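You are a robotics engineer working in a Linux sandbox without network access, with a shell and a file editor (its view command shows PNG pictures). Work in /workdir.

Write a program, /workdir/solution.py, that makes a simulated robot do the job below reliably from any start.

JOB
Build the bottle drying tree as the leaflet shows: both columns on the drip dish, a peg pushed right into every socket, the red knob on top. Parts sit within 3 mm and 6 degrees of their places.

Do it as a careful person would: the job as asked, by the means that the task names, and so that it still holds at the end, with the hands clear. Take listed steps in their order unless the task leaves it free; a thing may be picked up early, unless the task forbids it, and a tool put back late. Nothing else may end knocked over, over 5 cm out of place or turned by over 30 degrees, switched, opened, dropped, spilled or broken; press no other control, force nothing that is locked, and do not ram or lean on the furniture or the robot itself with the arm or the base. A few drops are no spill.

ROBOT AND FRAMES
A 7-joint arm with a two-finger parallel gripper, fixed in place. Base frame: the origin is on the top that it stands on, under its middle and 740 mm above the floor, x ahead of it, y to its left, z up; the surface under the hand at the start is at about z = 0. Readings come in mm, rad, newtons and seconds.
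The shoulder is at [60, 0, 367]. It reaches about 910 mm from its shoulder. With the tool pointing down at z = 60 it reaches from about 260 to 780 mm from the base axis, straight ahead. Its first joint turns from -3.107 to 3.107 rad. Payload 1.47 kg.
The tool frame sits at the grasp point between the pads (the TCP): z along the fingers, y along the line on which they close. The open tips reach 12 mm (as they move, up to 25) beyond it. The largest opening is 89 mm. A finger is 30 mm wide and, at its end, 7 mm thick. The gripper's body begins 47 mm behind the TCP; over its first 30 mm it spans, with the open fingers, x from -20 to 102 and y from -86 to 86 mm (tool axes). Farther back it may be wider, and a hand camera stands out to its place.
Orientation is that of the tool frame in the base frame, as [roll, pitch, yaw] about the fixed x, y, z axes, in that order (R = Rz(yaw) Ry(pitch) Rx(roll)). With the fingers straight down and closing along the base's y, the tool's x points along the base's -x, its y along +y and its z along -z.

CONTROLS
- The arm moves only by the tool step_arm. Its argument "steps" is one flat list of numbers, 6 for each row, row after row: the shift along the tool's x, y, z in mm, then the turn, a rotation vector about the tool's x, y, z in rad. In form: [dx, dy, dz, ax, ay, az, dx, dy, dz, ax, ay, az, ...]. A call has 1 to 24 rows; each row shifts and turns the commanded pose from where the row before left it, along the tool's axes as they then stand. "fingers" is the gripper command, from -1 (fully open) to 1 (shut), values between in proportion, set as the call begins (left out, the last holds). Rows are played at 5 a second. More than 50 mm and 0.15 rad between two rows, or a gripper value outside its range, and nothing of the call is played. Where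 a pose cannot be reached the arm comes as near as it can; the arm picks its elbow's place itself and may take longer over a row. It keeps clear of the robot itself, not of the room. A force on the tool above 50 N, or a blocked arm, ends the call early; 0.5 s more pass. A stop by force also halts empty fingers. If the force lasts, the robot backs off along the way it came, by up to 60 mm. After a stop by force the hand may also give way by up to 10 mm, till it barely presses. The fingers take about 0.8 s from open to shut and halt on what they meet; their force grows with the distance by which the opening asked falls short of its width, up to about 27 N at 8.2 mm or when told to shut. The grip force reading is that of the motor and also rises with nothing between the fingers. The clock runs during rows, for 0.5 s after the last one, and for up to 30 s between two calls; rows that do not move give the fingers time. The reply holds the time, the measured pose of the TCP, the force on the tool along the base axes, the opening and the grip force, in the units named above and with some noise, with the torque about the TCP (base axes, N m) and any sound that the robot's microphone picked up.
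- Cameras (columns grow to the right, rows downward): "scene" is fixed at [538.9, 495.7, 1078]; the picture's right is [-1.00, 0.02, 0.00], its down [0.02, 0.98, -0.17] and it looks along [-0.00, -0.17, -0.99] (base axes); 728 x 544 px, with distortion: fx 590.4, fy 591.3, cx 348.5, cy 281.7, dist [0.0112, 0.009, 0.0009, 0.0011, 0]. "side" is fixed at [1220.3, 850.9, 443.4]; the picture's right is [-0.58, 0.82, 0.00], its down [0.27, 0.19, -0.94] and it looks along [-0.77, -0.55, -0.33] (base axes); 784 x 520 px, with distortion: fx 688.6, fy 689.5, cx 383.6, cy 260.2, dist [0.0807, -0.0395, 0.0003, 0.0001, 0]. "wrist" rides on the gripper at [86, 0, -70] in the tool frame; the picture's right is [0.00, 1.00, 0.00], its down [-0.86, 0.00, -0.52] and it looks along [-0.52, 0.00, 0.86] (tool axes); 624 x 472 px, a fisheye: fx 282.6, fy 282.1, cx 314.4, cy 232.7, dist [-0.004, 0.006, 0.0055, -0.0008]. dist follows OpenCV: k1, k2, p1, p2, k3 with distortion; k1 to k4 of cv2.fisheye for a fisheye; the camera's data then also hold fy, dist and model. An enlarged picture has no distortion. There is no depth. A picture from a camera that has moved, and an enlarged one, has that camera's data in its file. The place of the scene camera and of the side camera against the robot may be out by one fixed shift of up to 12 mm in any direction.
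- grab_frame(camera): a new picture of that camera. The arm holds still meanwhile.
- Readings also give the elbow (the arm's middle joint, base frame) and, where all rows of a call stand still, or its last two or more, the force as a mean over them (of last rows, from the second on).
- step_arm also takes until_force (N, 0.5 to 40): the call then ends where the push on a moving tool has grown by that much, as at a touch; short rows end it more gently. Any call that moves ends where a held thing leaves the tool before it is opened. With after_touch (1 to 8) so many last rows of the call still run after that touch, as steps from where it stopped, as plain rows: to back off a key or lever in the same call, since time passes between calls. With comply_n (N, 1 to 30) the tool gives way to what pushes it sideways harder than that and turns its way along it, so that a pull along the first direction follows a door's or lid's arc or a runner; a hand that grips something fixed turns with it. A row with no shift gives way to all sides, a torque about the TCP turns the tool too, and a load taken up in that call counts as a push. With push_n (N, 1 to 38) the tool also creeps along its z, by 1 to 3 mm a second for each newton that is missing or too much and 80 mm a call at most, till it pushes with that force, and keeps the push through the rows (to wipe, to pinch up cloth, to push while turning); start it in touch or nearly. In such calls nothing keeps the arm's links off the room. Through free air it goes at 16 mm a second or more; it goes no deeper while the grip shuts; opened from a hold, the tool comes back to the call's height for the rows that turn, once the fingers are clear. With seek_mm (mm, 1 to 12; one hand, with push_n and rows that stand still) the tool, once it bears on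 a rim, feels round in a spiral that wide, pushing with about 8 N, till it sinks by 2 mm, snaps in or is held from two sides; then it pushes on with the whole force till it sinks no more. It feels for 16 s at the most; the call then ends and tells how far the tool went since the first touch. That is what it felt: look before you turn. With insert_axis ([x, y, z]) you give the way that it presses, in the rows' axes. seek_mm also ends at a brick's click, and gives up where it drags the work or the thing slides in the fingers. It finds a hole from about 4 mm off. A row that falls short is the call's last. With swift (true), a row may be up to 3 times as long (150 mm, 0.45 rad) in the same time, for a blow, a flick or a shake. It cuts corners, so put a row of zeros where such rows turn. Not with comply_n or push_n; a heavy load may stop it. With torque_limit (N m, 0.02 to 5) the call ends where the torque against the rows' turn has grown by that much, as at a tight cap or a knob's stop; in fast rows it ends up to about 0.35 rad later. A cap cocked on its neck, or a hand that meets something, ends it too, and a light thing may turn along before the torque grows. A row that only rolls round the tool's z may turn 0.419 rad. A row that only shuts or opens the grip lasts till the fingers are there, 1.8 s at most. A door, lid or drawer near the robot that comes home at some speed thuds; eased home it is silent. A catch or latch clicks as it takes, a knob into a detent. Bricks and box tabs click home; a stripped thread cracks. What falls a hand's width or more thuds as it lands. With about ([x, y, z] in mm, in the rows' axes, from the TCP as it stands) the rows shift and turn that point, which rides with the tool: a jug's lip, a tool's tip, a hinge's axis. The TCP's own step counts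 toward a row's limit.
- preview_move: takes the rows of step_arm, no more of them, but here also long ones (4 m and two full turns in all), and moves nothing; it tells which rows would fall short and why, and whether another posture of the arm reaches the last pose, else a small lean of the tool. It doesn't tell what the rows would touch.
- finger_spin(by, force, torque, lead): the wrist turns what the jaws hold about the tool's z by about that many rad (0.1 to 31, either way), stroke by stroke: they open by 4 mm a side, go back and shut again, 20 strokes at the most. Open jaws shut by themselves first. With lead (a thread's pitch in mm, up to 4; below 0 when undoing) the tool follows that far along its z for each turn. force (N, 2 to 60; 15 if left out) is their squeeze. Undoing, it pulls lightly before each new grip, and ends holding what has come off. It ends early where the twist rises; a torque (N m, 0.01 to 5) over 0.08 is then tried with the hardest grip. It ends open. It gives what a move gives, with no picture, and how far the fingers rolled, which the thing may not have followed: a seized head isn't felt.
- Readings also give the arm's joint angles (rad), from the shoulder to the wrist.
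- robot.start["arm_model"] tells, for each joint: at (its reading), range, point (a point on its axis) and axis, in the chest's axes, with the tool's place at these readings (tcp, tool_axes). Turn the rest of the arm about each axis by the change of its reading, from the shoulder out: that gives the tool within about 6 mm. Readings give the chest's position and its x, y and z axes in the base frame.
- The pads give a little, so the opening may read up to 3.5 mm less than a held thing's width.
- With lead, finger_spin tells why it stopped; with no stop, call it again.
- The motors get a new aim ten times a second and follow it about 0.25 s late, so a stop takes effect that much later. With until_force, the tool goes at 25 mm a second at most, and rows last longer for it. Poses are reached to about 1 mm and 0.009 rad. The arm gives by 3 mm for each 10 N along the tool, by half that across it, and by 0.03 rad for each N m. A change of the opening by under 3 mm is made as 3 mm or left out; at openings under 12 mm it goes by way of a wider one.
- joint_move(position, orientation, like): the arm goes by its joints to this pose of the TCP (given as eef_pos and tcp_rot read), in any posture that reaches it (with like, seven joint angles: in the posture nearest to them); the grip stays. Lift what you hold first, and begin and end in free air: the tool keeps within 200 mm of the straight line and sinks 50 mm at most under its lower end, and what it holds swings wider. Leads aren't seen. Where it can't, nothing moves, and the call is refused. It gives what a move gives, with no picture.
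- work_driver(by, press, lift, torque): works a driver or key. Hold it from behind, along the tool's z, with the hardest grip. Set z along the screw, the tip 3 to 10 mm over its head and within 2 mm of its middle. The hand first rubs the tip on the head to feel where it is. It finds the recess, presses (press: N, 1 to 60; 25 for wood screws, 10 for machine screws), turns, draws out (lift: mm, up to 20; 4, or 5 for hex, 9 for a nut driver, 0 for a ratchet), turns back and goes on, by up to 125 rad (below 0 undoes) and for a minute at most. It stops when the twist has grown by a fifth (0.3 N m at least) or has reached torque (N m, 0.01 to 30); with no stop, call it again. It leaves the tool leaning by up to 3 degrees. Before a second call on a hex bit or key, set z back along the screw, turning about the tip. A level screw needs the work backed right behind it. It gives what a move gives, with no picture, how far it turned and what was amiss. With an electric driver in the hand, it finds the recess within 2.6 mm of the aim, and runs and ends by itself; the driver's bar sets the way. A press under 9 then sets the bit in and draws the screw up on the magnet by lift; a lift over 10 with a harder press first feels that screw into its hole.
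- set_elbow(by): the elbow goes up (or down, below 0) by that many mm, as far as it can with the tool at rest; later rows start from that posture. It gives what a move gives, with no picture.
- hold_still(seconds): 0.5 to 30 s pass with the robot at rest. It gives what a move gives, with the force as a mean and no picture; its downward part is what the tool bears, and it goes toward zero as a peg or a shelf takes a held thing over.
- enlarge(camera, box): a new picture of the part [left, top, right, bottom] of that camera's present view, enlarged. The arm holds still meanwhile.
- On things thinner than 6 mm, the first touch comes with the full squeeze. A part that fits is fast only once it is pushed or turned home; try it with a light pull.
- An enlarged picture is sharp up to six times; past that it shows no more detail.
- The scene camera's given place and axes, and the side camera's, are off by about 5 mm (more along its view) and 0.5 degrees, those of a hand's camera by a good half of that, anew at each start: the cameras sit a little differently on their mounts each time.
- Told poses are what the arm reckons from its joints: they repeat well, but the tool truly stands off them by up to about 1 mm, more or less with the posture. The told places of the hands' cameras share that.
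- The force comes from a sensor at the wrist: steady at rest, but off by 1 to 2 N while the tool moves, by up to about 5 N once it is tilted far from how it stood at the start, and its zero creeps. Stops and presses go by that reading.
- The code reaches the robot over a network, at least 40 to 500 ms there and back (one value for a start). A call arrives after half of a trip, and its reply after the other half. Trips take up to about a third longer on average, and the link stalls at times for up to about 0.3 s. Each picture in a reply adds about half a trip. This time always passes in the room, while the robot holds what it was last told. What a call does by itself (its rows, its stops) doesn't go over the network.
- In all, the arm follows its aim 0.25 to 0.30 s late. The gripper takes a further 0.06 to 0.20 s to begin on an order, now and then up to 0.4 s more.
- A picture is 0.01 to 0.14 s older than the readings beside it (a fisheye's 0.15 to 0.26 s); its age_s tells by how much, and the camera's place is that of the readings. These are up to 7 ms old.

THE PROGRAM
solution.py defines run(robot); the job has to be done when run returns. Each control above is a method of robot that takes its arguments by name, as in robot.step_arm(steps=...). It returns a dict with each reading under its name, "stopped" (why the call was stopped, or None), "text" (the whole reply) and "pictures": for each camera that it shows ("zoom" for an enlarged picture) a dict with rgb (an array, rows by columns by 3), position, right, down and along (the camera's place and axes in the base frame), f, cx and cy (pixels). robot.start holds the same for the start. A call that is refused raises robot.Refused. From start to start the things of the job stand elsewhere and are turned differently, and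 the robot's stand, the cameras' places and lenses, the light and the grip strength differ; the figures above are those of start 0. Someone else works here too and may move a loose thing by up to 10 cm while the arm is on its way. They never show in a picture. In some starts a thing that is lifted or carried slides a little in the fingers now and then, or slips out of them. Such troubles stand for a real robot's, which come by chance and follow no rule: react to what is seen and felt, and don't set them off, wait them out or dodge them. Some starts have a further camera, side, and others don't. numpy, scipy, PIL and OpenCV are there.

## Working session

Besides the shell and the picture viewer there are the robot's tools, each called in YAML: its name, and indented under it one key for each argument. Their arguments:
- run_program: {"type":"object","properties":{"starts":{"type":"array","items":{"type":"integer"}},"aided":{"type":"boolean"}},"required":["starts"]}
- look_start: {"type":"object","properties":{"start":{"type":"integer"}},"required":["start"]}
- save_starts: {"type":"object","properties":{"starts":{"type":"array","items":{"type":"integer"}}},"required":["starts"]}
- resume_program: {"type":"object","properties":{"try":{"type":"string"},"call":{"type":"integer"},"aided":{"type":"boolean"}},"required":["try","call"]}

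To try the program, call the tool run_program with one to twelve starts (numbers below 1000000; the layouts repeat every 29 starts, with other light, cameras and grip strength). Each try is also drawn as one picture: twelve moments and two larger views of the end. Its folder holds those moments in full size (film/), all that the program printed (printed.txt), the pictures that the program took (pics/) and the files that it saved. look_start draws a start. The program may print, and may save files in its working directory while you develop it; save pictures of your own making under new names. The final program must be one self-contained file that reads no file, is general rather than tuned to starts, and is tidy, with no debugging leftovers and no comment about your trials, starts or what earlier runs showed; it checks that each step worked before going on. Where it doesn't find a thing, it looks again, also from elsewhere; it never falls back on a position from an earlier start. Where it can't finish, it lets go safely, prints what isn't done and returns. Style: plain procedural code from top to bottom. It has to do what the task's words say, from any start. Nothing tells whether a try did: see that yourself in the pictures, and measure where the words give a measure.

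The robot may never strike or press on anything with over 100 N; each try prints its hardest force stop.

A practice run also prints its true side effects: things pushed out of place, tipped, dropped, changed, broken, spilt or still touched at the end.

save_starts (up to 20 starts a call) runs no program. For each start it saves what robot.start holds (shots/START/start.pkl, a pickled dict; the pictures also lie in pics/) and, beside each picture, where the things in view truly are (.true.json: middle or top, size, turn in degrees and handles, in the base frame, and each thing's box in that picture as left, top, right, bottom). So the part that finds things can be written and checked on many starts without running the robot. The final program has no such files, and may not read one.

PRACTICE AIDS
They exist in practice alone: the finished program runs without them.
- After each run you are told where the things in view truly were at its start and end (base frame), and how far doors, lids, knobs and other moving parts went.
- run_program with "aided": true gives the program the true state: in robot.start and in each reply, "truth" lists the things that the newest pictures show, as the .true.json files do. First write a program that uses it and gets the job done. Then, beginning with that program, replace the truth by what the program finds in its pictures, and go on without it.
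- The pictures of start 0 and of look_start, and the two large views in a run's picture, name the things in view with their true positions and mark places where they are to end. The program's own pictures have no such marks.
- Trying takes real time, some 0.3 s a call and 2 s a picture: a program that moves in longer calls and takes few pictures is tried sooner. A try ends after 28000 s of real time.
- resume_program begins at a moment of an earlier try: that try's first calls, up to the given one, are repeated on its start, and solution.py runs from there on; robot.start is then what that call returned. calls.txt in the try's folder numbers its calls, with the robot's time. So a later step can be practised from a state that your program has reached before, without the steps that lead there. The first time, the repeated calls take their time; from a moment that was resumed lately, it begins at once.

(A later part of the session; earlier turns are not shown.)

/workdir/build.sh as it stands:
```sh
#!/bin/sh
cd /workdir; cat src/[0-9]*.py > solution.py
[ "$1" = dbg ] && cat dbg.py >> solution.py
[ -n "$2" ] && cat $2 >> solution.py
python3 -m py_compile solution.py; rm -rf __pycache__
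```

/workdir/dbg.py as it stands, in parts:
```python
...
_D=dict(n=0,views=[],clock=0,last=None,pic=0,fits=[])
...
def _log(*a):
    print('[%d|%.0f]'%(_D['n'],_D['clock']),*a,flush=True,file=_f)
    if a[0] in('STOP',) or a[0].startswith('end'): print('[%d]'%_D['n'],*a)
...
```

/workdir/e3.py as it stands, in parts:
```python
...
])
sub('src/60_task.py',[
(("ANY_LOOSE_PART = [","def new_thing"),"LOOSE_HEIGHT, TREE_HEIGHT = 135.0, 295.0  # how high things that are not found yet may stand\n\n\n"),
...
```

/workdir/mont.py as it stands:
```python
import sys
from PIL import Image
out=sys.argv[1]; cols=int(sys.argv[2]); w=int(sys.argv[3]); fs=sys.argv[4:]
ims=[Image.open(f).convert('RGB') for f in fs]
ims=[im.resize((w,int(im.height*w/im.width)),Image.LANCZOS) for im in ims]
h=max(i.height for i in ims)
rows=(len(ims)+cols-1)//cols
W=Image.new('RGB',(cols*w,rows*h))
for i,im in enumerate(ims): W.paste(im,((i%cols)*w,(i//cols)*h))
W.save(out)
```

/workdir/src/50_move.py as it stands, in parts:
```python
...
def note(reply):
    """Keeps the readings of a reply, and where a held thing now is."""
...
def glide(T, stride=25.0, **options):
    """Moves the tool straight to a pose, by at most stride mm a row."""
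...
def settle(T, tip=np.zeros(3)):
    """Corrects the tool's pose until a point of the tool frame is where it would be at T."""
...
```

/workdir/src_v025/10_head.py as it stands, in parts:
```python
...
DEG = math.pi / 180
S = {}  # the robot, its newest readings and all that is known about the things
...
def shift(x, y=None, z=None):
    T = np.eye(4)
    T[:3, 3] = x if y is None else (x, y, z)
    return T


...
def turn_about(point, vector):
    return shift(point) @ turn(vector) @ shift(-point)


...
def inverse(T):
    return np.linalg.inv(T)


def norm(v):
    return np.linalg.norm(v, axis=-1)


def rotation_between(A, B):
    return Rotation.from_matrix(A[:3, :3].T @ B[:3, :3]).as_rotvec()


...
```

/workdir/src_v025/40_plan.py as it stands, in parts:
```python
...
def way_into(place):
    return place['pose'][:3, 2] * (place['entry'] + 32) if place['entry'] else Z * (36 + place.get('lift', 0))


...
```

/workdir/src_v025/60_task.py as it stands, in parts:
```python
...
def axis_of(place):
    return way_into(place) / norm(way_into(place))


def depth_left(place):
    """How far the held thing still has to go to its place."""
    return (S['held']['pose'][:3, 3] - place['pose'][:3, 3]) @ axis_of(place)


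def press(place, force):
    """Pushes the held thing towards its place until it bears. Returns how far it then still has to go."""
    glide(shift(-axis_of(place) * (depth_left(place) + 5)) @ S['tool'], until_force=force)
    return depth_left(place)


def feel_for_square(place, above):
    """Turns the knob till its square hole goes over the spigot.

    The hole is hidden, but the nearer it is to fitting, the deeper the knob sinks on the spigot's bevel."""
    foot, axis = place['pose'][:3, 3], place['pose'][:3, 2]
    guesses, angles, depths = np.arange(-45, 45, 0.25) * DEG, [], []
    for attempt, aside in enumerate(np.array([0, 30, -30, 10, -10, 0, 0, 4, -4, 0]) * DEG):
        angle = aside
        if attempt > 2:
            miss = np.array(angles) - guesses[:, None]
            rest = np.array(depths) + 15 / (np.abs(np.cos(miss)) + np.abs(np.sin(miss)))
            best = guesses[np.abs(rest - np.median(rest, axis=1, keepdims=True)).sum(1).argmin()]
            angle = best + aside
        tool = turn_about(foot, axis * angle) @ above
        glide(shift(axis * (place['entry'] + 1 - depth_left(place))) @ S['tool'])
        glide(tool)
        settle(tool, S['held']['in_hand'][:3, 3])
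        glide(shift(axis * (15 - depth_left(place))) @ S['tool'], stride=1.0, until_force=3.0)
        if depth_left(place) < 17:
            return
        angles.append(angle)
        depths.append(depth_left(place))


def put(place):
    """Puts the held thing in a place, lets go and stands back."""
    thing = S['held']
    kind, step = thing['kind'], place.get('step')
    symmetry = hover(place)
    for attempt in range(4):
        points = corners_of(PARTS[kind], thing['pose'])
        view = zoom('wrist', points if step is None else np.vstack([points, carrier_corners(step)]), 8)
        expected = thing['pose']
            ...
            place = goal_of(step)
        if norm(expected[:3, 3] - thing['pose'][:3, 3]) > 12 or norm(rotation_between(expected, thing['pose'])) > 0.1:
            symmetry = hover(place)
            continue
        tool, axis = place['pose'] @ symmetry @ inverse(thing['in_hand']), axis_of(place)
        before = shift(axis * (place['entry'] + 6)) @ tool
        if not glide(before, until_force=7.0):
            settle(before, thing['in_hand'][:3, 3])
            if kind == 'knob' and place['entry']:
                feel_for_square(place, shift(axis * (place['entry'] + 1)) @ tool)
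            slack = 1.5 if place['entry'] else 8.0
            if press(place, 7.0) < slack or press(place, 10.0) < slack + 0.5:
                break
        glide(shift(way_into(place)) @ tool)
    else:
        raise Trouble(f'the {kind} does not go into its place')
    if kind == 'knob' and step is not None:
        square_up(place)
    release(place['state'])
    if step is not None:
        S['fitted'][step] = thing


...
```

View /tmp/m60.png

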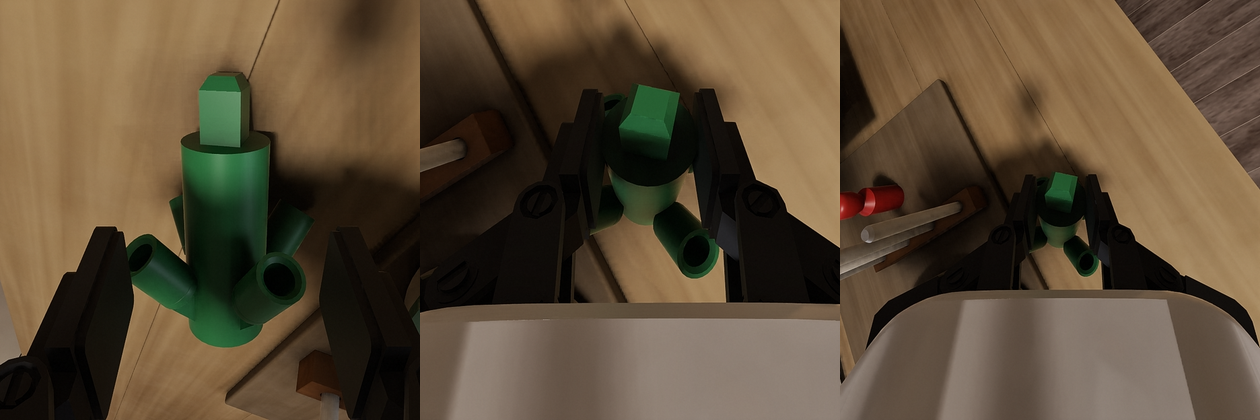

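run_program:
  starts: [62,66,68,69,70,71,72,73,74,75,76,77]

```text
start 62: the program ran to its end; ended at 423 s after 247 calls; force stops 0; side effects: none; picture: runs/027_start62/film.png
truly, at the start (base frame, mm): drip dish middle [499.0, 311.0, 45.0], turned 178.0 degrees; green column middle [763.0, 409.0, 70.0], turned 66.0 degrees; white peg middle [666.0, 385.0, 62.0], turned 178.0 degrees; white peg middle [665.0, 339.0, 62.0], turned 178.0 degrees; white peg middle [663.0, 293.0, 62.0], turned 178.0 degrees; white peg middle [661.0, 247.0, 62.0], turned 178.0 degrees; green column middle [239.0, 388.0, 70.0], turned 125.0 degrees; white peg middle [337.0, 397.0, 62.0], turned 178.0 degrees; white peg middle [335.0, 351.0, 62.0], turned 178.0 degrees; white peg middle [333.0, 305.0, 62.0], turned 178.0 degrees; white peg middle [332.0, 259.0, 62.0], turned 178.0 degrees; red top knob middle [237.0, 214.0, 43.0], turned -62.0 degrees; tree board middle [497.0, 256.0, 17.0], turned 178.0 degrees
truly, at the end (base frame, mm): drip dish middle [499.0, 311.0, 45.0], turned 178.0 degrees; green column middle [499.0, 312.0, 200.0], turned 42.0 degrees; white peg middle [537.0, 269.0, 211.0], turned 76.0 degrees; white peg middle [456.0, 273.0, 211.0], turned -48.0 degrees; white peg middle [460.0, 354.0, 211.0], turned -133.0 degrees; white peg middle [541.0, 350.0, 210.0], turned -179.0 degrees; green column middle [499.0, 311.0, 110.0], turned 88.0 degrees; white peg middle [497.0, 254.0, 121.0], turned 82.0 degrees; white peg middle [441.0, 313.0, 120.0], turned -119.0 degrees; white peg middle [501.0, 369.0, 120.0], turned 129.0 degrees; white peg middle [556.0, 309.0, 120.0], turned 79.0 degrees; red top knob middle [499.0, 312.0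, 263.0], turned -94.0 degrees
The tree is built.

start 66: the program ran to its end; ended at 481 s after 277 calls; force stops 0; side effects: none; picture: runs/027_start66/film.png
truly, at the start (base frame, mm): drip dish middle [497.0, 220.0, 45.0], turned 178.0 degrees; green column middle [743.0, 267.0, 70.0], turned -107.0 degrees; white peg middle [665.0, 295.0, 62.0], turned 178.0 degrees; white peg middle [663.0, 249.0, 62.0], turned 178.0 degrees; white peg middle [662.0, 203.0, 62.0], turned 178.0 degrees; white peg middle [660.0, 157.0, 62.0], turned 178.0 degrees; green column middle [229.0, 289.0, 70.0], turned 178.0 degrees; white peg middle [335.0, 306.0, 62.0], turned 178.0 degrees; white peg middle [333.0, 260.0, 62.0], turned 178.0 degrees; white peg middle [332.0, 214.0, 62.0], turned 178.0 degrees; white peg middle [330.0, 168.0, 62.0], turned 178.0 degrees; red top knob middle [247.0, 128.0, 43.0], turned 12.0 degrees
truly, at the end (base frame, mm): drip dish middle [497.0, 220.0, 45.0], turned 178.0 degrees; green column middle [497.0, 220.0, 200.0], turned -137.0 degrees; white peg middle [537.0, 179.0, 211.0], turned 132.0 degrees; white peg middle [456.0, 181.0, 211.0], turned -84.0 degrees; white peg middle [458.0, 262.0, 210.0], turned -128.0 degrees; white peg middle [539.0, 260.0, 210.0], turned 160.0 degrees; green column middle [497.0, 220.0, 110.0], turned 178.0 degrees; white peg middle [495.0, 163.0, 121.0], turned 86.0 degrees; white peg middle [439.0, 222.0, 120.0], turned 97.0 degrees; white peg middle [499.0, 278.0, 120.0], turned -173.0 degrees; white peg middle [554.0, 219.0, 121.0], turned 69.0 degrees; red top knob middle [498.0, 220.0, 263.0], turned -2.0 degrees; leaflet middle [459.0, -137.0, 133.0], turned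 177.0 degrees
The tree is built.

start 68: the program ran to its end; ended at 491 s after 272 calls; force stops 0; side effects: none; picture: runs/027_start68/film.png
truly, at the start (base frame, mm): drip dish middle [508.0, 271.0, 45.0], turned -174.0 degrees; green column middle [760.0, 446.0, 58.0], turned 4.0 degrees; white peg middle [664.0, 367.0, 62.0], turned -174.0 degrees; white peg middle [669.0, 321.0, 62.0], turned -174.0 degrees; white peg middle [673.0, 275.0, 62.0], turned -174.0 degrees; white peg middle [678.0, 230.0, 62.0], turned -174.0 degrees; green column middle [227.0, 390.0, 58.0], turned 32.0 degrees; white peg middle [336.0, 335.0, 62.0], turned -174.0 degrees; white peg middle [340.0, 289.0, 62.0], turned -174.0 degrees; white peg middle [345.0, 243.0, 62.0], turned -174.0 degrees; white peg middle [349.0, 197.0, 62.0], turned -174.0 degrees; red top knob middle [259.0, 178.0, 43.0], turned -26.0 degrees; tree board middle [513.0, 216.0, 17.0], turned -174.0 degrees
truly, at the end (base frame, mm): drip dish middle [508.0, 271.0, 45.0], turned -174.0 degrees; green column middle [508.0, 272.0, 200.0], turned 51.0 degrees; white peg middle [552.0, 235.0, 211.0], turned 79.0 degrees; white peg middle [472.0, 227.0, 211.0], turned 100.0 degrees; white peg middle [463.0, 308.0, 211.0], turned -134.0 degrees; white peg middle [544.0, 316.0, 210.0], turned 132.0 degrees; green column middle [508.0, 271.0, 110.0], turned 6.0 degrees; white peg middle [513.0, 214.0, 121.0], turned 95.0 degrees; white peg middle [450.0, 266.0, 120.0], turned 104.0 degrees; white peg middle [502.0, 329.0, 120.0], turned 177.0 degrees; white peg middle [565.0, 277.0, 121.0], turned 100.0 degrees; red top knob middle [508.0, 272.0, 263.0], turned 5.0 degrees
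Trouble: the peg does not seem to sit right.
The tree is built.

start 69: the program ran to its end; ended at 424 s after 260 calls; force stops 0; side effects: none; picture: runs/027_start69/film.png
truly, at the start (base frame, mm): drip dish middle [470.0, 311.0, 45.0], turned -178.0 degrees; green column middle [781.0, 416.0, 70.0], turned 86.0 degrees; white peg middle [632.0, 396.0, 62.0], turned -178.0 degrees; white peg middle [634.0, 350.0, 62.0], turned -178.0 degrees; white peg middle [636.0, 304.0, 62.0], turned -178.0 degrees; white peg middle [637.0, 258.0, 62.0], turned -178.0 degrees; green column middle [192.0, 399.0, 70.0], turned -169.0 degrees; white peg middle [303.0, 385.0, 62.0], turned -178.0 degrees; white peg middle [304.0, 339.0, 62.0], turned -178.0 degrees; white peg middle [306.0, 293.0, 62.0], turned -178.0 degrees; white peg middle [307.0, 247.0, 62.0], turned -178.0 degrees; red top knob middle [240.0, 209.0, 43.0], turned 94.0 degrees
truly, at the end (base frame, mm): drip dish middle [470.0, 311.0, 45.0], turned -178.0 degrees; green column middle [470.0, 311.0, 200.0], turned 137.0 degrees; white peg middle [513.0, 272.0, 210.0], turned 152.0 degrees; white peg middle [431.0, 269.0, 210.0], turned -51.0 degrees; white peg middle [428.0, 350.0, 211.0], turned -133.0 degrees; white peg middle [509.0, 353.0, 210.0], turned 146.0 degrees; green column middle [470.0, 311.0, 110.0], turned -178.0 degrees; white peg middle [473.0, 254.0, 121.0], turned 89.0 degrees; white peg middle [413.0, 309.0, 121.0], turned -118.0 degrees; white peg middle [468.0, 368.0, 121.0], turned 144.0 degrees; white peg middle [528.0, 313.0, 120.0], turned 84.0 degrees; red top knob middle [470.0, 311.0, 263.0], turned 92.0 degrees
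truly, parts that move: cheese mill presser slides from 0 (shut) to 38 (open) mm: -0 at the start, -0 to -0 on the way, -0 at the end
The tree is built.

start 70: the program ran to its end; ended at 391 s after 254 calls; force stops 0; side effects: none; picture: runs/027_start70/film.png
truly, at the start (base frame, mm): drip dish middle [469.0, 277.0, 45.0], turned -178.0 degrees; green column middle [731.0, 436.0, 58.0], turned 113.0 degrees; white peg middle [631.0, 362.0, 62.0], turned -178.0 degrees; white peg middle [633.0, 316.0, 62.0], turned -178.0 degrees; white peg middle [634.0, 270.0, 62.0], turned -178.0 degrees; white peg middle [635.0, 224.0, 62.0], turned -178.0 degrees; green column middle [164.0, 491.0, 40.0], turned 53.0 degrees; white peg middle [301.0, 352.0, 62.0], turned -178.0 degrees; white peg middle [303.0, 306.0, 62.0], turned -178.0 degrees; white peg middle [304.0, 261.0, 62.0], turned -178.0 degrees; white peg middle [305.0, 215.0, 62.0], turned -178.0 degrees; red top knob middle [235.0, 236.0, 43.0], turned -178.0 degrees; tree board middle [470.0, 222.0, 17.0], turned -178.0 degrees; leaflet middle [559.0, -92.0, 133.0], turned -177.0 degrees
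truly, at the end (base frame, mm): drip dish middle [469.0, 277.0, 45.0], turned -178.0 degrees; green column middle [469.0, 277.0, 200.0], turned 137.0 degrees; white peg middle [511.0, 238.0, 211.0], turned 132.0 degrees; white peg middle [429.0, 235.0, 211.0], turned -86.0 degrees; white peg middle [426.0, 317.0, 210.0], turned -124.0 degrees; white peg middle [508.0, 320.0, 210.0], turned 164.0 degrees; green column middle [469.0, 277.0, 110.0], turned 1.0 degrees; white peg middle [526.0, 279.0, 120.0], turned 118.0 degrees; white peg middle [470.0, 219.0, 120.0], turned 77.0 degrees; white peg middle [411.0, 276.0, 120.0], turned -115.0 degrees; white peg middle [467.0, 335.0, 120.0], turned 173.0 degrees; red top knob middle [469.0, 278.0, 263.0], turned -178.0 degrees
The tree is built.

start 71: the program ran to its end; ended at 370 s after 249 calls; force stops 0; side effects: none; picture: runs/027_start71/film.png
truly, at the start (base frame, mm): drip dish middle [471.0, 232.0, 45.0], turned -4.0 degrees; green column middle [203.0, 176.0, 70.0], turned -14.0 degrees; white peg middle [301.0, 163.0, 62.0], turned -4.0 degrees; white peg middle [304.0, 209.0, 62.0], turned -4.0 degrees; white peg middle [307.0, 255.0, 62.0], turned -4.0 degrees; white peg middle [311.0, 301.0, 62.0], turned -4.0 degrees; green column middle [748.0, 132.0, 70.0], turned -28.0 degrees; white peg middle [631.0, 141.0, 62.0], turned -4.0 degrees; white peg middle [634.0, 187.0, 62.0], turned -4.0 degrees; white peg middle [637.0, 233.0, 62.0], turned -4.0 degrees; white peg middle [640.0, 278.0, 62.0], turned -4.0 degrees; red top knob middle [706.0, 277.0, 43.0], turned -109.0 degrees
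truly, at the end (base frame, mm): drip dish middle [471.0, 232.0, 45.0], turned -4.0 degrees; green column middle [471.0, 232.0, 110.0], turned -3.0 degrees; white peg middle [474.0, 289.0, 120.0], turned 24.0 degrees; white peg middle [414.0, 235.0, 120.0], turned 60.0 degrees; white peg middle [468.0, 175.0, 121.0], turned -93.0 degrees; white peg middle [529.0, 228.0, 120.0], turned -66.0 degrees; green column middle [471.0, 232.0, 200.0], turned -49.0 degrees; white peg middle [514.0, 270.0, 211.0], turned -13.0 degrees; white peg middle [433.0, 275.0, 210.0], turned 50.0 degrees; white peg middle [428.0, 194.0, 210.0], turned 83.0 degrees; white peg middle [509.0, 189.0, 211.0], turned -51.0 degrees; red top knob middle [471.0, 232.0, 263.0], turned 177.0 degrees
Trouble: the column is not where it was.
The tree is built.

start 72: the program ran to its end; ended at 475 s after 238 calls; force stops 0; side effects: none; picture: runs/027_start72/film.png
truly, at the start (base frame, mm): drip dish middle [587.0, 127.0, 45.0], turned 179.0 degrees; green column middle [870.0, 214.0, 70.0], turned 137.0 degrees; white peg middle [754.0, 203.0, 62.0], turned 179.0 degrees; white peg middle [752.0, 157.0, 62.0], turned 179.0 degrees; white peg middle [751.0, 111.0, 62.0], turned 179.0 degrees; white peg middle [750.0, 65.0, 62.0], turned 179.0 degrees; green column middle [318.0, 233.0, 70.0], turned 96.0 degrees; white peg middle [424.0, 211.0, 62.0], turned 179.0 degrees; white peg middle [423.0, 165.0, 62.0], turned 179.0 degrees; white peg middle [421.0, 119.0, 62.0], turned 179.0 degrees; white peg middle [420.0, 73.0, 62.0], turned 179.0 degrees; red top knob middle [357.0, 17.0, 43.0], turned -108.0 degrees; leaflet middle [517.0, -231.0, 133.0], turned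 -179.0 degrees; cheese dish middle [350.0, -485.0, 140.0], turned 0.0 degrees; cheese mill middle [262.0, -485.0, 245.0], turned 0.0 degrees; spinner lid middle [560.0, -547.0, 243.0], turned to -0.0 degrees (shut 0.0, open 95.0)
truly, at the end (base frame, mm): drip dish middle [587.0, 127.0, 45.0], turned 179.0 degrees; green column middle [586.0, 127.0, 200.0], turned -136.0 degrees; white peg middle [628.0, 167.0, 210.0], turned -122.0 degrees; white peg middle [626.0, 85.0, 210.0], turned -163.0 degrees; white peg middle [545.0, 87.0, 211.0], turned 128.0 degrees; white peg middle [547.0, 169.0, 210.0], turned -128.0 degrees; green column middle [587.0, 127.0, 110.0], turned 89.0 degrees; white peg middle [585.0, 70.0, 121.0], turned 91.0 degrees; white peg middle [529.0, 128.0, 120.0], turned 137.0 degrees; white peg middle [588.0, 185.0, 120.0], turned -173.0 degrees; white peg middle [644.0, 126.0, 120.0], turned 116.0 degrees; red top knob middle [586.0, 127.0, 263.0], turned -93.0 degrees
truly, parts that move: spinner lid turns from 0 (shut) to 95 (open) degrees: -0 at the start, -0 to -0 on the way, -0 at the end
Trouble: the column is not where it was.
The tree is built.

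start 73: the program ran to its end; ended at 504 s after 284 calls; force stops 0; side effects: none; picture: runs/027_start73/film.png
truly, at the start (base frame, mm): drip dish middle [512.0, 312.0, 45.0], turned -178.0 degrees; green column middle [761.0, 396.0, 70.0], turned -11.0 degrees; white peg middle [673.0, 399.0, 62.0], turned -178.0 degrees; white peg middle [675.0, 353.0, 62.0], turned -178.0 degrees; white peg middle [677.0, 307.0, 62.0], turned -178.0 degrees; white peg middle [679.0, 261.0, 62.0], turned -178.0 degrees; green column middle [218.0, 547.0, 29.0], turned 43.0 degrees; white peg middle [344.0, 386.0, 62.0], turned -178.0 degrees; white peg middle [345.0, 340.0, 62.0], turned -178.0 degrees; white peg middle [347.0, 294.0, 62.0], turned -178.0 degrees; white peg middle [349.0, 248.0, 62.0], turned -178.0 degrees; red top knob middle [214.0, 263.0, 43.0], turned 164.0 degrees; leaflet middle [518.0, -59.0, 133.0], turned 178.0 degrees; tree board middle [514.0, 257.0, 17.0], turned -178.0 degrees
truly, at the end (base frame, mm): drip dish middle [512.0, 312.0, 45.0], turned -178.0 degrees; green column middle [511.0, 312.0, 200.0], turned -43.0 degrees; white peg middle [554.0, 273.0, 210.0], turned 96.0 degrees; white peg middle [472.0, 270.0, 210.0], turned -16.0 degrees; white peg middle [469.0, 352.0, 210.0], turned -141.0 degrees; white peg middle [551.0, 355.0, 210.0], turned 129.0 degrees; green column middle [511.0, 312.0, 110.0], turned -178.0 degrees; white peg middle [514.0, 255.0, 121.0], turned 72.0 degrees; white peg middle [454.0, 310.0, 121.0], turned -179.0 degrees; white peg middle [509.0, 370.0, 121.0], turned 143.0 degrees; white peg middle [569.0, 315.0, 120.0], turned -96.0 degrees; red top knob middle [512.0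, 313.0, 263.0], turned -178.0 degrees
The tree is built.

start 74: the program ran to its end; ended at 386 s after 261 calls; force stops 0; side effects: none; picture: runs/027_start74/film.png
truly, at the start (base frame, mm): drip dish middle [479.0, 261.0, 45.0], turned -180.0 degrees; green column middle [740.0, 374.0, 70.0], turned -153.0 degrees; white peg middle [644.0, 341.0, 62.0], turned -180.0 degrees; white peg middle [644.0, 295.0, 62.0], turned -180.0 degrees; white peg middle [645.0, 249.0, 62.0], turned -180.0 degrees; white peg middle [645.0, 203.0, 62.0], turned -180.0 degrees; green column middle [158.0, 501.0, 29.0], turned -157.0 degrees; white peg middle [314.0, 340.0, 62.0], turned -180.0 degrees; white peg middle [314.0, 294.0, 62.0], turned -180.0 degrees; white peg middle [315.0, 248.0, 62.0], turned -180.0 degrees; white peg middle [315.0, 202.0, 62.0], turned -180.0 degrees; red top knob middle [220.0, 172.0, 43.0], turned 26.0 degrees
truly, at the end (base frame, mm): drip dish middle [479.0, 261.0, 45.0], turned -180.0 degrees; green column middle [479.0, 261.0, 200.0], turned -134.0 degrees; white peg middle [520.0, 221.0, 211.0], turned 140.0 degrees; white peg middle [439.0, 220.0, 210.0], turned -93.0 degrees; white peg middle [438.0, 301.0, 210.0], turned -126.0 degrees; white peg middle [520.0, 302.0, 210.0], turned 144.0 degrees; green column middle [479.0, 261.0, 110.0], turned -89.0 degrees; white peg middle [479.0, 318.0, 121.0], turned -168.0 degrees; white peg middle [537.0, 261.0, 120.0], turned 99.0 degrees; white peg middle [480.0, 203.0, 120.0], turned 76.0 degrees; white peg middle [422.0, 260.0, 120.0], turned -116.0 degrees; red top knob middle [479.0, 261.0, 263.0], turned 2.0 degrees
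The tree is built.

start 75: the program ran to its end; ended at 487 s after 273 calls; force stops 0; side effects: none; picture: runs/027_start75/film.png
truly, at the start (base frame, mm): drip dish middle [509.0, 262.0, 45.0], turned 180.0 degrees; green column middle [848.0, 356.0, 70.0], turned 136.0 degrees; white peg middle [674.0, 341.0, 62.0], turned 180.0 degrees; white peg middle [674.0, 295.0, 62.0], turned 180.0 degrees; white peg middle [674.0, 249.0, 62.0], turned 180.0 degrees; white peg middle [674.0, 203.0, 62.0], turned 180.0 degrees; green column middle [242.0, 357.0, 70.0], turned -69.0 degrees; white peg middle [344.0, 343.0, 62.0], turned 180.0 degrees; white peg middle [344.0, 297.0, 62.0], turned 180.0 degrees; white peg middle [344.0, 251.0, 62.0], turned 180.0 degrees; white peg middle [344.0, 205.0, 62.0], turned 180.0 degrees; red top knob middle [268.0, 184.0, 43.0], turned 71.0 degrees; tree board middle [509.0, 207.0, 17.0], turned 180.0 degrees; leaflet middle [580.0, -106.0, 133.0], turned -180.0 degrees
truly, at the end (base frame, mm): drip dish middle [509.0, 262.0, 45.0], turned 180.0 degrees; green column middle [509.0, 262.0, 200.0], turned -135.0 degrees; white peg middle [550.0, 303.0, 210.0], turned -94.0 degrees; white peg middle [550.0, 221.0, 210.0], turned 149.0 degrees; white peg middle [468.0, 221.0, 210.0], turned 108.0 degrees; white peg middle [469.0, 303.0, 211.0], turned -136.0 degrees; green column middle [509.0, 262.0, 110.0], turned -90.0 degrees; white peg middle [566.0, 262.0, 120.0], turned 138.0 degrees; white peg middle [508.0, 204.0, 121.0], turned 84.0 degrees; white peg middle [451.0, 262.0, 120.0], turned -99.0 degrees; white peg middle [509.0, 320.0, 120.0], turned -76.0 degrees; red top knob middle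 [509.0, 262.0, 263.0], turned 90.0 degrees
Trouble: the column is not where it was.
The tree is built.

start 76: the program ran to its end; ended at 471 s after 269 calls; force stops 0; side effects: none; picture: runs/027_start76/film.png
truly, at the start (base frame, mm): drip dish middle [552.0, 229.0, 45.0], turned 179.0 degrees; green column middle [836.0, 330.0, 70.0], turned -80.0 degrees; white peg middle [718.0, 306.0, 62.0], turned 179.0 degrees; white peg middle [718.0, 260.0, 62.0], turned 179.0 degrees; white peg middle [717.0, 214.0, 62.0], turned 179.0 degrees; white peg middle [716.0, 168.0, 62.0], turned 179.0 degrees; green column middle [292.0, 375.0, 58.0], turned -48.0 degrees; white peg middle [388.0, 312.0, 62.0], turned 179.0 degrees; white peg middle [388.0, 266.0, 62.0], turned 179.0 degrees; white peg middle [387.0, 220.0, 62.0], turned 179.0 degrees; white peg middle [386.0, 174.0, 62.0], turned 179.0 degrees; red top knob middle [301.0, 188.0, 43.0], turned 146.0 degrees; leaflet middle [471.0, -136.0, 133.0], turned -176.0 degrees; tree board middle [551.0, 174.0, 17.0], turned 179.0 degrees
truly, at the end (base frame, mm): drip dish middle [552.0, 229.0, 45.0], turned 179.0 degrees; green column middle [552.0, 229.0, 200.0], turned -136.0 degrees; white peg middle [511.0, 189.0, 211.0], turned -12.0 degrees; white peg middle [512.0, 270.0, 211.0], turned -138.0 degrees; white peg middle [593.0, 269.0, 211.0], turned 137.0 degrees; white peg middle [593.0, 188.0, 210.0], turned 149.0 degrees; green column middle [552.0, 229.0, 110.0], turned -91.0 degrees; white peg middle [551.0, 172.0, 121.0], turned 91.0 degrees; white peg middle [494.0, 230.0, 121.0], turned 163.0 degrees; white peg middle [553.0, 287.0, 120.0], turned 152.0 degrees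; white peg middle [610.0, 228.0, 120.0], turned 80.0 degrees; red top knob middle [553.0, 230.0, 263.0], turned 89.0 degrees; leaflet middle [471.0, -136.0, 133.0], turned -176.0 degrees
The tree is built.

start 77: the program ran to its end; ended at 534 s after 321 calls; force stops 0; side effects: none; picture: runs/027_start77/film.png
truly, at the start (base frame, mm): drip dish middle [515.0, 172.0, 45.0], turned -176.0 degrees; green column middle [782.0, 280.0, 70.0], turned -20.0 degrees; white peg middle [675.0, 262.0, 62.0], turned -176.0 degrees; white peg middle [678.0, 216.0, 62.0], turned -176.0 degrees; white peg middle [681.0, 170.0, 62.0], turned -176.0 degrees; white peg middle [684.0, 124.0, 62.0], turned -176.0 degrees; green column middle [242.0, 215.0, 70.0], turned -176.0 degrees; white peg middle [346.0, 242.0, 62.0], turned -176.0 degrees; white peg middle [349.0, 196.0, 62.0], turned -176.0 degrees; white peg middle [351.0, 150.0, 62.0], turned -176.0 degrees; white peg middle [354.0, 104.0, 62.0], turned -176.0 degrees; red top knob middle [258.0, 80.0, 43.0], turned 132.0 degrees; leaflet middle [521.0, -210.0, 133.0], turned 180.0 degrees; cheese dish middle [300.0, -435.0, 140.0], turned 0.0 degrees; spinner lid middle [510.0, -497.0, 243.0], turned to -0.0 degrees (shut 0.0, open 95.0); spinner crank middle [558.0, -495.0, 282.0], turned to -0.0 degrees (shut 0.0, open 360.0)
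truly, at the end (base frame, mm): drip dish middle [515.0, 173.0, 45.0], turned 167.0 degrees; green column middle [515.0, 173.0, 200.0], turned -58.0 degrees; white peg middle [546.0, 124.0, 210.0], turned 137.0 degrees; white peg middle [466.0, 143.0, 210.0], turned 95.0 degrees; white peg middle [485.0, 222.0, 210.0], turned -140.0 degrees; white peg middle [564.0, 203.0, 210.0], turned 149.0 degrees; green column middle [515.0, 173.0, 110.0], turned 167.0 degrees; white peg middle [502.0, 117.0, 120.0], turned 91.0 degrees; white peg middle [459.0, 186.0, 120.0], turned 103.0 degrees; white peg middle [528.0, 229.0, 120.0], turned -167.0 degrees; white peg middle [571.0, 160.0, 120.0], turned 85.0 degrees; red top knob middle [515.0, 173.0, 263.0], turned 166.0 degrees
truly, parts that move: spinner lid turns from 0 (shut) to 95 (open) degrees: -0 at the start, -0 to -0 on the way, -0 at the end; spinner crank turns from 0 (shut) to 360 (open) degrees: -0 at the start, -0 to -0 on the way, -0 at the end; cheese mill presser slides from 0 (shut) to 38 (open) mm: -0 at the start, -0 to -0 on the way, -0 at the end; cheese mill lid turns from 0 (shut) to 100 (open) degrees: -0 at the start, -0 to -0 on the way, -0 at the end
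Trouble: the tree is not where it was.
The tree is built.
```

View /workdir/runs/027_start77/film.png

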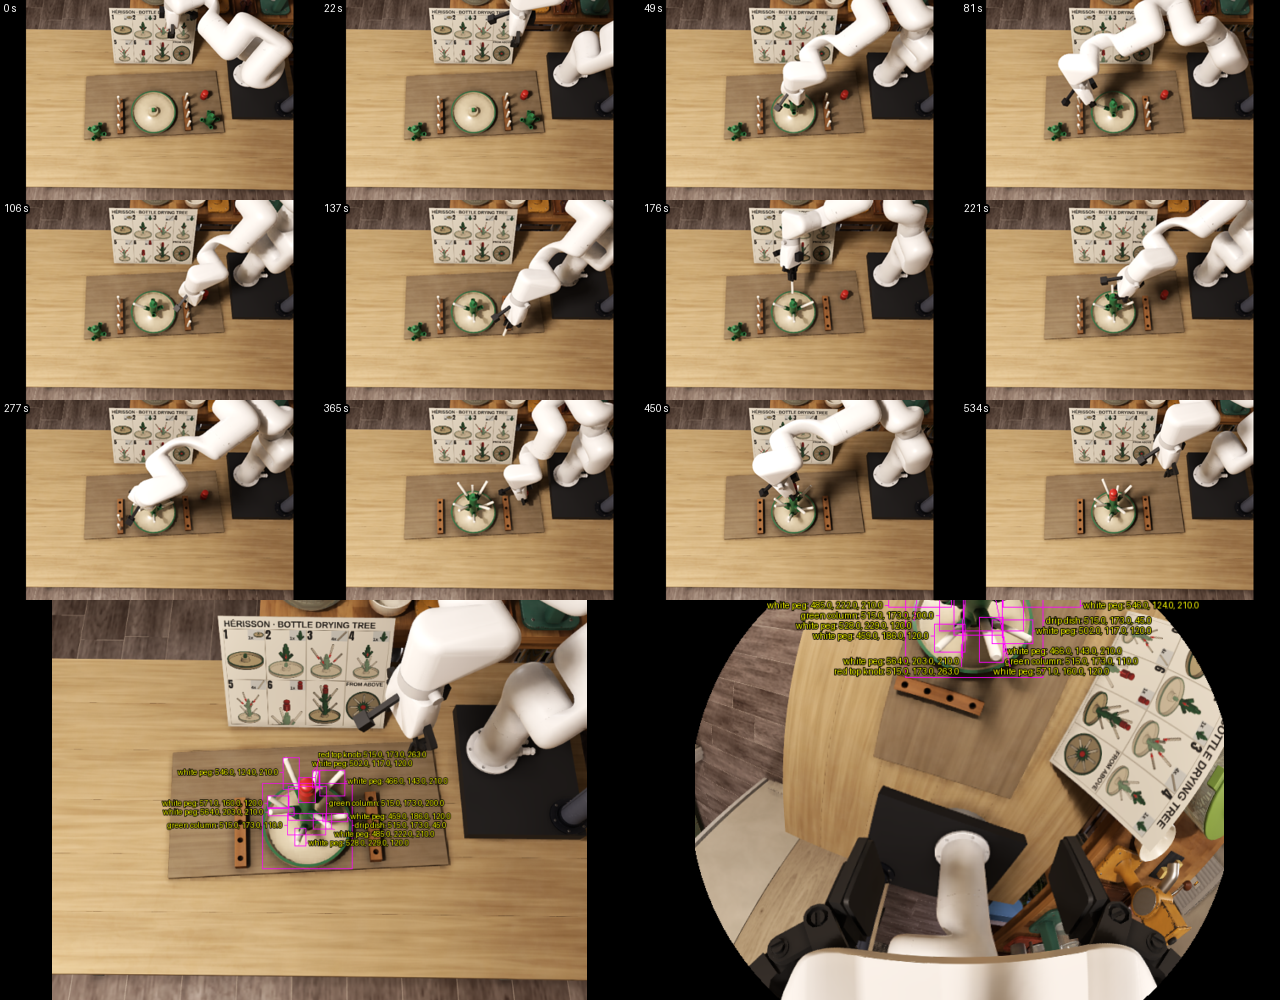

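```bash
cd /workdir; ls runs/027_start77/pics/*.png | sed 's/.*\///; s/.png//' | tr '\n' ' '; echo; grep -v step_arm runs/027_start77/calls.txt | grep -v joint_move | awk '{printf "%s@%s:%s ", $1,$2,substr($4,1,1)}'; cat runs/027_start77/printed.txt; ls runs/027_start77 runs/027_start77/film
```

```text
000_scene 000_side 000_wrist 002_scene 004_zoom 005_zoom 008_zoom 010_zoom 013_zoom 015_zoom 016_scene 017_zoom 018_zoom 019_zoom 023_zoom 034_zoom 044_zoom 048_zoom 057_zoom 066_zoom 070_zoom 081_zoom 087_zoom 091_zoom 103_zoom 112_zoom 115_zoom 127_zoom 136_zoom 140_zoom 151_zoom 157_zoom 163_zoom 174_zoom 183_zoom 187_zoom 198_zoom 203_zoom 208_zoom 219_zoom 226_zoom 229_zoom 236_zoom 245_zoom 249_zoom 260_zoom 308_zoom 309_scene 311_zoom 312_zoom 314_zoom 355_zoom 358_zoom 362_zoom 
2@2.8:g 4@6.8:e 5@7.4:e 7@11.7:e 9@14.9:e 11@18.1:e 13@21.5:e 14@22.1:g 15@22.6:e 16@23.7:e 17@24.7:e 20@29.7:e 29@46.1:e 37@57.9:e 40@63.0:e 47@78.2:e 54@88.9:e 57@93.5:e 66@109.4:e 71@117.8:e 74@122.5:e 84@140.4:e 92@152.1:e 94@155.8:e 104@175.8:e 112@187.5:e 116@193.3:e 125@209.4:e 131@219.0:e 136@227.2:e 146@244.9:e 154@256.7:e 157@260.7:e 167@280.1:e 172@288.3:e 176@294.3:e 186@312.6:e 193@323.1:e 195@327.0:e 202@341.4:e 210@353.3:e 214@360.4:e 224@378.5:e 269@448.4:e 270@449.8:g 272@453.1:e 273@456.2:e 275@460.6:e 314@522.9:e 317@526.8:e 320@530.5:e Trouble: the tree is not where it was.
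The tree is built.
runs/027_start77:
calls.txt
film
film.png
pics
printed.txt
solution.py

runs/027_start77/film:
00_0s.png
01_22s.png
02_49s.png
03_81s.png
04_106s.png
05_137s.png
06_176s.png
07_221s.png
08_277s.png
09_365s.png
10_450s.png
11_534s.png
```

```bash
cd /workdir; P=runs/027_start77/pics; python3 mont.py /tmp/m77.png 3 440 $P/260_zoom.png $P/308_zoom.png $P/314_zoom.png; sed -n 214,321p runs/027_start77/calls.txt | awk '{printf "%s@%s:%s ", $1,$2,substr($4,1,1)}'; cat mkres.py
```

```text
214@360.4:e 215@361.8:s 216@365.0:s 217@366.2:s 218@367.4:s 219@368.6:s 220@370.5:s 221@372.9:s 222@375.7:s 223@378.3:s 224@378.5:e 225@381.1:s 226@382.2:s 227@383.4:s 228@384.6:s 229@385.8:s 230@387.0:s 231@388.2:s 232@389.4:s 233@390.5:s 234@392.6:s 235@393.7:s 236@395.9:s 237@397.1:s 238@398.3:s 239@399.5:s 240@402.1:s 241@403.2:s 242@406.4:s 243@407.6:s 244@408.8:s 245@410.0:s 246@411.6:s 247@412.8:s 248@416.2:s 249@417.4:s 250@418.5:s 251@419.7:s 252@421.8:s 253@423.0:s 254@425.1:s 255@426.3:s 256@427.9:s 257@429.1:s 258@431.1:s 259@432.2:s 260@433.4:s 261@434.6:s 262@436.5:s 263@437.6:s 264@439.2:s 265@442.6:s 266@444.2:s 267@445.6:s 268@448.2:s 269@448.4:e 270@449.8:g 271@452.9:s 272@453.1:e 273@456.2:e 274@460.4:s 275@460.6:e 276@463.7:s 277@464.9:s 278@466.1:s 279@467.3:s 280@468.5:s 281@469.7:s 282@470.8:s 283@472.0:s 284@473.2:s 285@476.2:s 286@477.4:s 287@479.6:s 288@481.6:s 289@482.8:s 290@486.0:s 291@487.2:s 292@488.4:s 293@489.5:s 294@491.9:s 295@493.1:s 296@495.5:s 297@496.7:s 298@497.9:s 299@499.1:s 300@501.9:s 301@503.1:s 302@504.8:s 303@506.0:s 304@507.2:s 305@508.4:s 306@511.2:s 307@512.4:s 308@513.8:s 309@515.0:s 310@516.1:s 311@517.3:s 312@520.9:s 313@522.7:s 314@522.9:e 315@525.0:s 316@526.5:s 317@526.8:e 318@528.8:s 319@530.2:j 320@530.5:e 321@533.6:j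 import sys,base64,os,zlib
st=base64.b64encode(zlib.compress(open(sys.argv[1],'rb').read())).decode()
run=os.path.dirname(sys.argv[1])
import pickle,json,glob,cv2
pics={}
for n in('scene','wrist'):
    d=json.load(open(f'{run}/pics/000_{n}.json')); pics[n]=d; d['shape']=cv2.imread(f'{run}/pics/000_{n}.png').shape
open('res.py','w').write(f'''
import base64,zlib
def _run(robot):
    S.clear(); S.update(_pickle.loads(zlib.decompress(base64.b64decode("{st}"))))
    P={pics!r}
    for d in P.values(): d['rgb']=np.zeros(d['shape'],np.uint8)
    robot.start=dict(robot.start,pictures=P)
    S.update(robot=robot,grips={{kind: (list_grips(kind, part['holds'], [PLAY]),list_grips(kind, part['holds'] + part['rare_holds'], [PLAY, TIGHT_PLAY])) for kind, part in PARTS.items()}})
    if 'eef_pos' in robot.start: note(robot.start)
    body(robot)
'''+open(sys.argv[2]).read())
os.system('./build.sh dbg res.py')
```

View /tmp/m77.png

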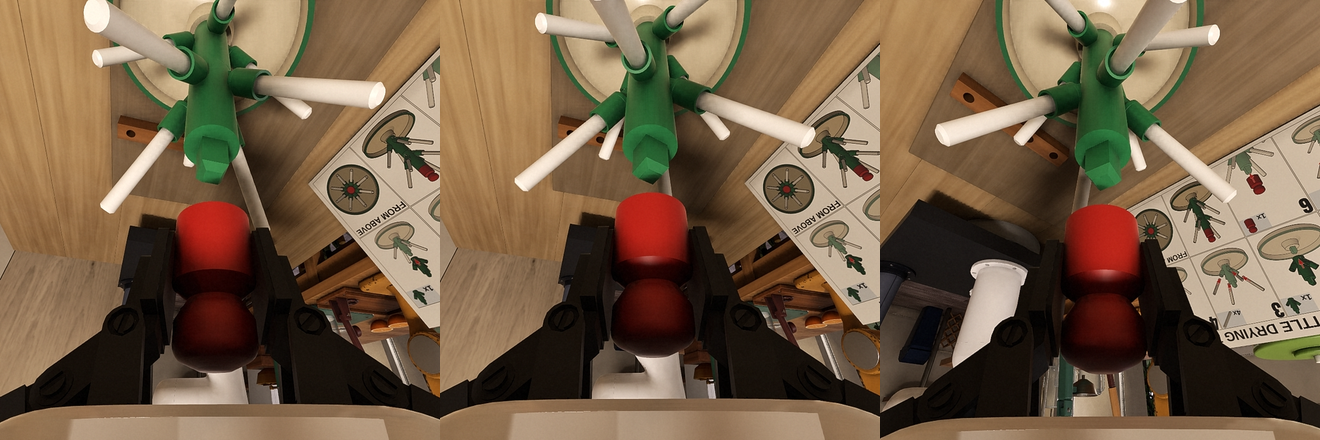

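```bash
cd /workdir
cat > e9.py <<'E'

def run(robot):
    S.update(robot=robot,held=None); note(robot.start)
    foot=np.array([515.,173,232]); tool=S['tool']
    print('tool',np.round(tool[:3,3]),np.round(tool[:3,2],2),np.round(robot.start['ft_torque'],3),robot.start['wrist_force'])
    for a in range(2,22,2):
        T=turn_about(foot,Z*a*DEG)@tool
        r=robot.step_arm(steps=np.r_[(inverse(S['tool'])@T)[:3,3],rotation_between(S['tool'],T),np.zeros(12)].tolist()); note(r)
        M=np.array(r['ft_torque'])+np.cross((S['tool'][:3,3]-foot)/1000,r['wrist_force'])
        print(a,round(np.degrees(rotation_between(tool,S['tool'])@tool[2,:3]),1),np.round(r['ft_torque'],3),round(M[2],3),r['wrist_force'])
    for lim in (0.05,0.1):
        tool=S['tool']
        print(lim,glide(turn_about(foot,-Z*30*DEG)@tool,torque_limit=lim),round(np.degrees(rotation_between(tool,S['tool'])@tool[2,:3]),1))
E
./build.sh x e9.py
```

```text
(no output)
```

resume_program:
  try: "027_start77"
  call: 313

```text
start 77: the program ran to its end; ended at 540 s after 12 calls; force stops 0; side effects: bt knob is still touched; picture: runs/028_start77/film.png
truly, at the start (base frame, mm): drip dish middle [515.0, 172.0, 45.0], turned -176.0 degrees; green column middle [782.0, 280.0, 70.0], turned -20.0 degrees; white peg middle [675.0, 262.0, 62.0], turned -176.0 degrees; white peg middle [678.0, 216.0, 62.0], turned -176.0 degrees; white peg middle [681.0, 170.0, 62.0], turned -176.0 degrees; white peg middle [684.0, 124.0, 62.0], turned -176.0 degrees; green column middle [242.0, 215.0, 70.0], turned -176.0 degrees; white peg middle [346.0, 242.0, 62.0], turned -176.0 degrees; white peg middle [349.0, 196.0, 62.0], turned -176.0 degrees; white peg middle [351.0, 150.0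, 62.0], turned -176.0 degrees; white peg middle [354.0, 104.0, 62.0], turned -176.0 degrees; red top knob middle [258.0, 80.0, 43.0], turned 132.0 degrees; leaflet middle [521.0, -210.0, 133.0], turned 180.0 degrees; cheese dish middle [300.0, -435.0, 140.0], turned 0.0 degrees; spinner lid middle [510.0, -497.0, 243.0], turned to -0.0 degrees (shut 0.0, open 95.0); spinner crank middle [558.0, -495.0, 282.0], turned to -0.0 degrees (shut 0.0, open 360.0)
truly, at the end (base frame, mm): drip dish middle [515.0, 173.0, 45.0], turned 167.0 degrees; green column middle [515.0, 173.0, 200.0], turned -62.0 degrees; white peg middle [542.0, 122.0, 211.0], turned 133.0 degrees; white peg middle [464.0, 146.0, 210.0], turned 91.0 degrees; white peg middle [488.0, 224.0, 210.0], turned -143.0 degrees; white peg middle [566.0, 200.0, 211.0], turned 145.0 degrees; green column middle [515.0, 173.0, 110.0], turned 165.0 degrees; white peg middle [500.0, 117.0, 120.0], turned 90.0 degrees; white peg middle [459.0, 188.0, 120.0], turned 102.0 degrees; white peg middle [530.0, 229.0, 120.0], turned -168.0 degrees; white peg middle [571.0, 158.0, 121.0], turned 84.0 degrees; red top knob middle [514.0, 173.0, 263.0], turned 161.0 degrees; tree board middle [519.0, 117.0, 17.0], turned -176.0 degrees; leaflet middle [521.0, -210.0, 133.0], turned 180.0 degrees
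truly, parts that move: spinner lid turns from 0 (shut) to 95 (open) degrees: -0 at the start, -0 to -0 on the way, -0 at the end; spinner crank turns from 0 (shut) to 360 (open) degrees: -0 at the start, -0 to -0 on the way, -0 at the end; cheese mill presser slides from 0 (shut) to 38 (open) mm: -0 at the start, -0 to -0 on the way, -0 at the end; cheese mill lid turns from 0 (shut) to 100 (open) degrees: -0 at the start, -0 to -0 on the way, -0 at the end
tool [516. 175. 270.] [-0.25 -0.24 -0.94] [ 0.1  -0.08  0.  ] [-0.6, -0.7, 0.5]
2 1.9 [ 0.11 -0.1   0.01] 0.01 [-0.6, -0.7, 0.3]
4 3.9 [ 0.13 -0.08 -0.01] -0.011 [-0.2, -0.7, 0.2]
6 5.8 [ 0.02 -0.06 -0.01] -0.011 [-0.2, -0.9, 0.2]
8 8.2 [ 0.16 -0.15 -0.08] -0.08 [-0.1, -0.3, -0.5]
10 10.0 [ 0.14 -0.13 -0.38] -0.379 [-1.0, -0.9, 0.5]
12 12.0 [ 0.13 -0.04 -0.51] -0.509 [-0.8, -0.8, 2.7]
14 13.6 [ 0.15 -0.03 -0.58] -0.58 [-0.2, -0.5, 2.8]
16 15.9 [ 0.05 -0.02 -0.64] -0.639 [-0.8, -0.9, 2.8]
18 18.4 [ 0.04 -0.08 -0.57] -0.57 [-0.2, -0.9, 3.0]
20 20.0 [ 0.07 -0.08 -0.53] -0.529 [-0.6, -0.8, 3.3]
0.05 stopped in row 5: the torque grew by the amount asked; the commanded pose is now the measured one -16.1
0.1 stopped in row 2: the torque grew by the amount asked; the commanded pose is now the measured one -2.4
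```

```bash
cd /workdir; python3 - <<'E'
p='src/60_task.py'; s=open(p).read()
a=s.index('def feel_for_square'); b=s.index('def put(')
s=s[:a]+'''def rise_to(place, depth):
    """Moves the held thing along its place's axis, without turning it, till it has so far to go."""
    glide(shift(axis_of(place) * (depth - depth_left(place))) @ S['tool'])


def feel_for_square(place, seated):
    """Turns the knob till its square hole goes over the spigot, and returns whether it did.

    The hole is hidden, but the nearer it is to fitting, the deeper the knob sinks on the spigot's bevel.
    A touch while turning, or above the bevel, means that the knob has slid in the fingers."""
    foot, axis, entry = place['pose'][:3, 3], axis_of(place), place['entry']
    guesses, angles, depths = np.arange(-45, 45, 0.25) * DEG, [], []
    for attempt, aside in enumerate(np.array([0, 30, -30, 10, -10, 0, 0, 4, -4, 0]) * DEG):
        angle = aside
        if attempt > 2:
            miss = np.array(angles) - guesses[:, None]
            rest = np.array(depths) + 15 / (np.abs(np.cos(miss)) + np.abs(np.sin(miss)))
            best = guesses[np.abs(rest - np.median(rest, axis=1, keepdims=True)).sum(1).argmin()]
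            angle = best + aside
        above = shift(axis * (entry + 1)) @ turn_about(foot, axis * angle) @ seated
        if attempt:
            rise_to(place, entry + 16)
            if glide(shift(axis * 15) @ above, torque_limit=0.2):
                return False
        if glide(above, until_force=5.0):
            return False
        settle(above, S['held']['in_hand'][:3, 3])
        glide(shift(axis * (15 - depth_left(place))) @ S['tool'], stride=1.0, until_force=3.0)
        if not 17 < depth_left(place) < entry + 0.5:
            break
        angles.append(angle)
        depths.append(depth_left(place))
    return depth_left(place) <= 17


'''+s[b:]
old='''            if kind == 'knob' and place['entry']:
                feel_for_square(place, shift(axis * (place['entry'] + 1)) @ tool)
            slack = 1.5 if place['entry'] else 8.0
            if press(place, 7.0) < slack or press(place, 10.0) < slack + 0.5:
                break
        glide(shift(way_into(place)) @ tool)
'''
new='''            lined_up = kind != 'knob' or not place['entry'] or feel_for_square(place, tool)
            slack = 1.5 if place['entry'] else 8.0
            if lined_up and (press(place, 7.0) < slack or press(place, 10.0) < slack + 0.5):
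                break
        rise_to(place, norm(way_into(place)))
        glide(shift(way_into(place)) @ tool)
'''
assert old in s; s=s.replace(old,new); open(p,'w').write(s)
E
cat > slide.py <<'E'

# emulated slide: the belief is moved up by some mm after the measuring, or while feeling
_feel=feel_for_square
_glide=glide
def glide(T,stride=25.0,**o):
    r=_glide(T,stride,**o)
    if 'place' in _D and (o or r): _log('  feel',o,'depth %.1f'%depth_left(_D['place']),r and r[:40])
    return r
def feel_for_square(place,seated):
    if 'slid' not in _D:
        _D['slid']=mm=[0,3,6,12,20,4,9,0][int(abs(sum(S['robot'].start['eef_pos']))*10)%8]
        _log('STOP','emulated slide',mm)
        S['held']['in_hand']=inverse(S['tool'])@shift(Z*mm)@S['held']['pose']; S['held']['pose']=S['tool']@S['held']['in_hand']
        seated=shift(-Z*mm)@seated
    _D['place']=place; r=_feel(place,seated); del _D['place']; _log('STOP','feel',r); return r
E
./build.sh dbg slide.py; awk 'length>120{print FILENAME": "FNR": "length}' src/*.py
```

```text
(no output)
```

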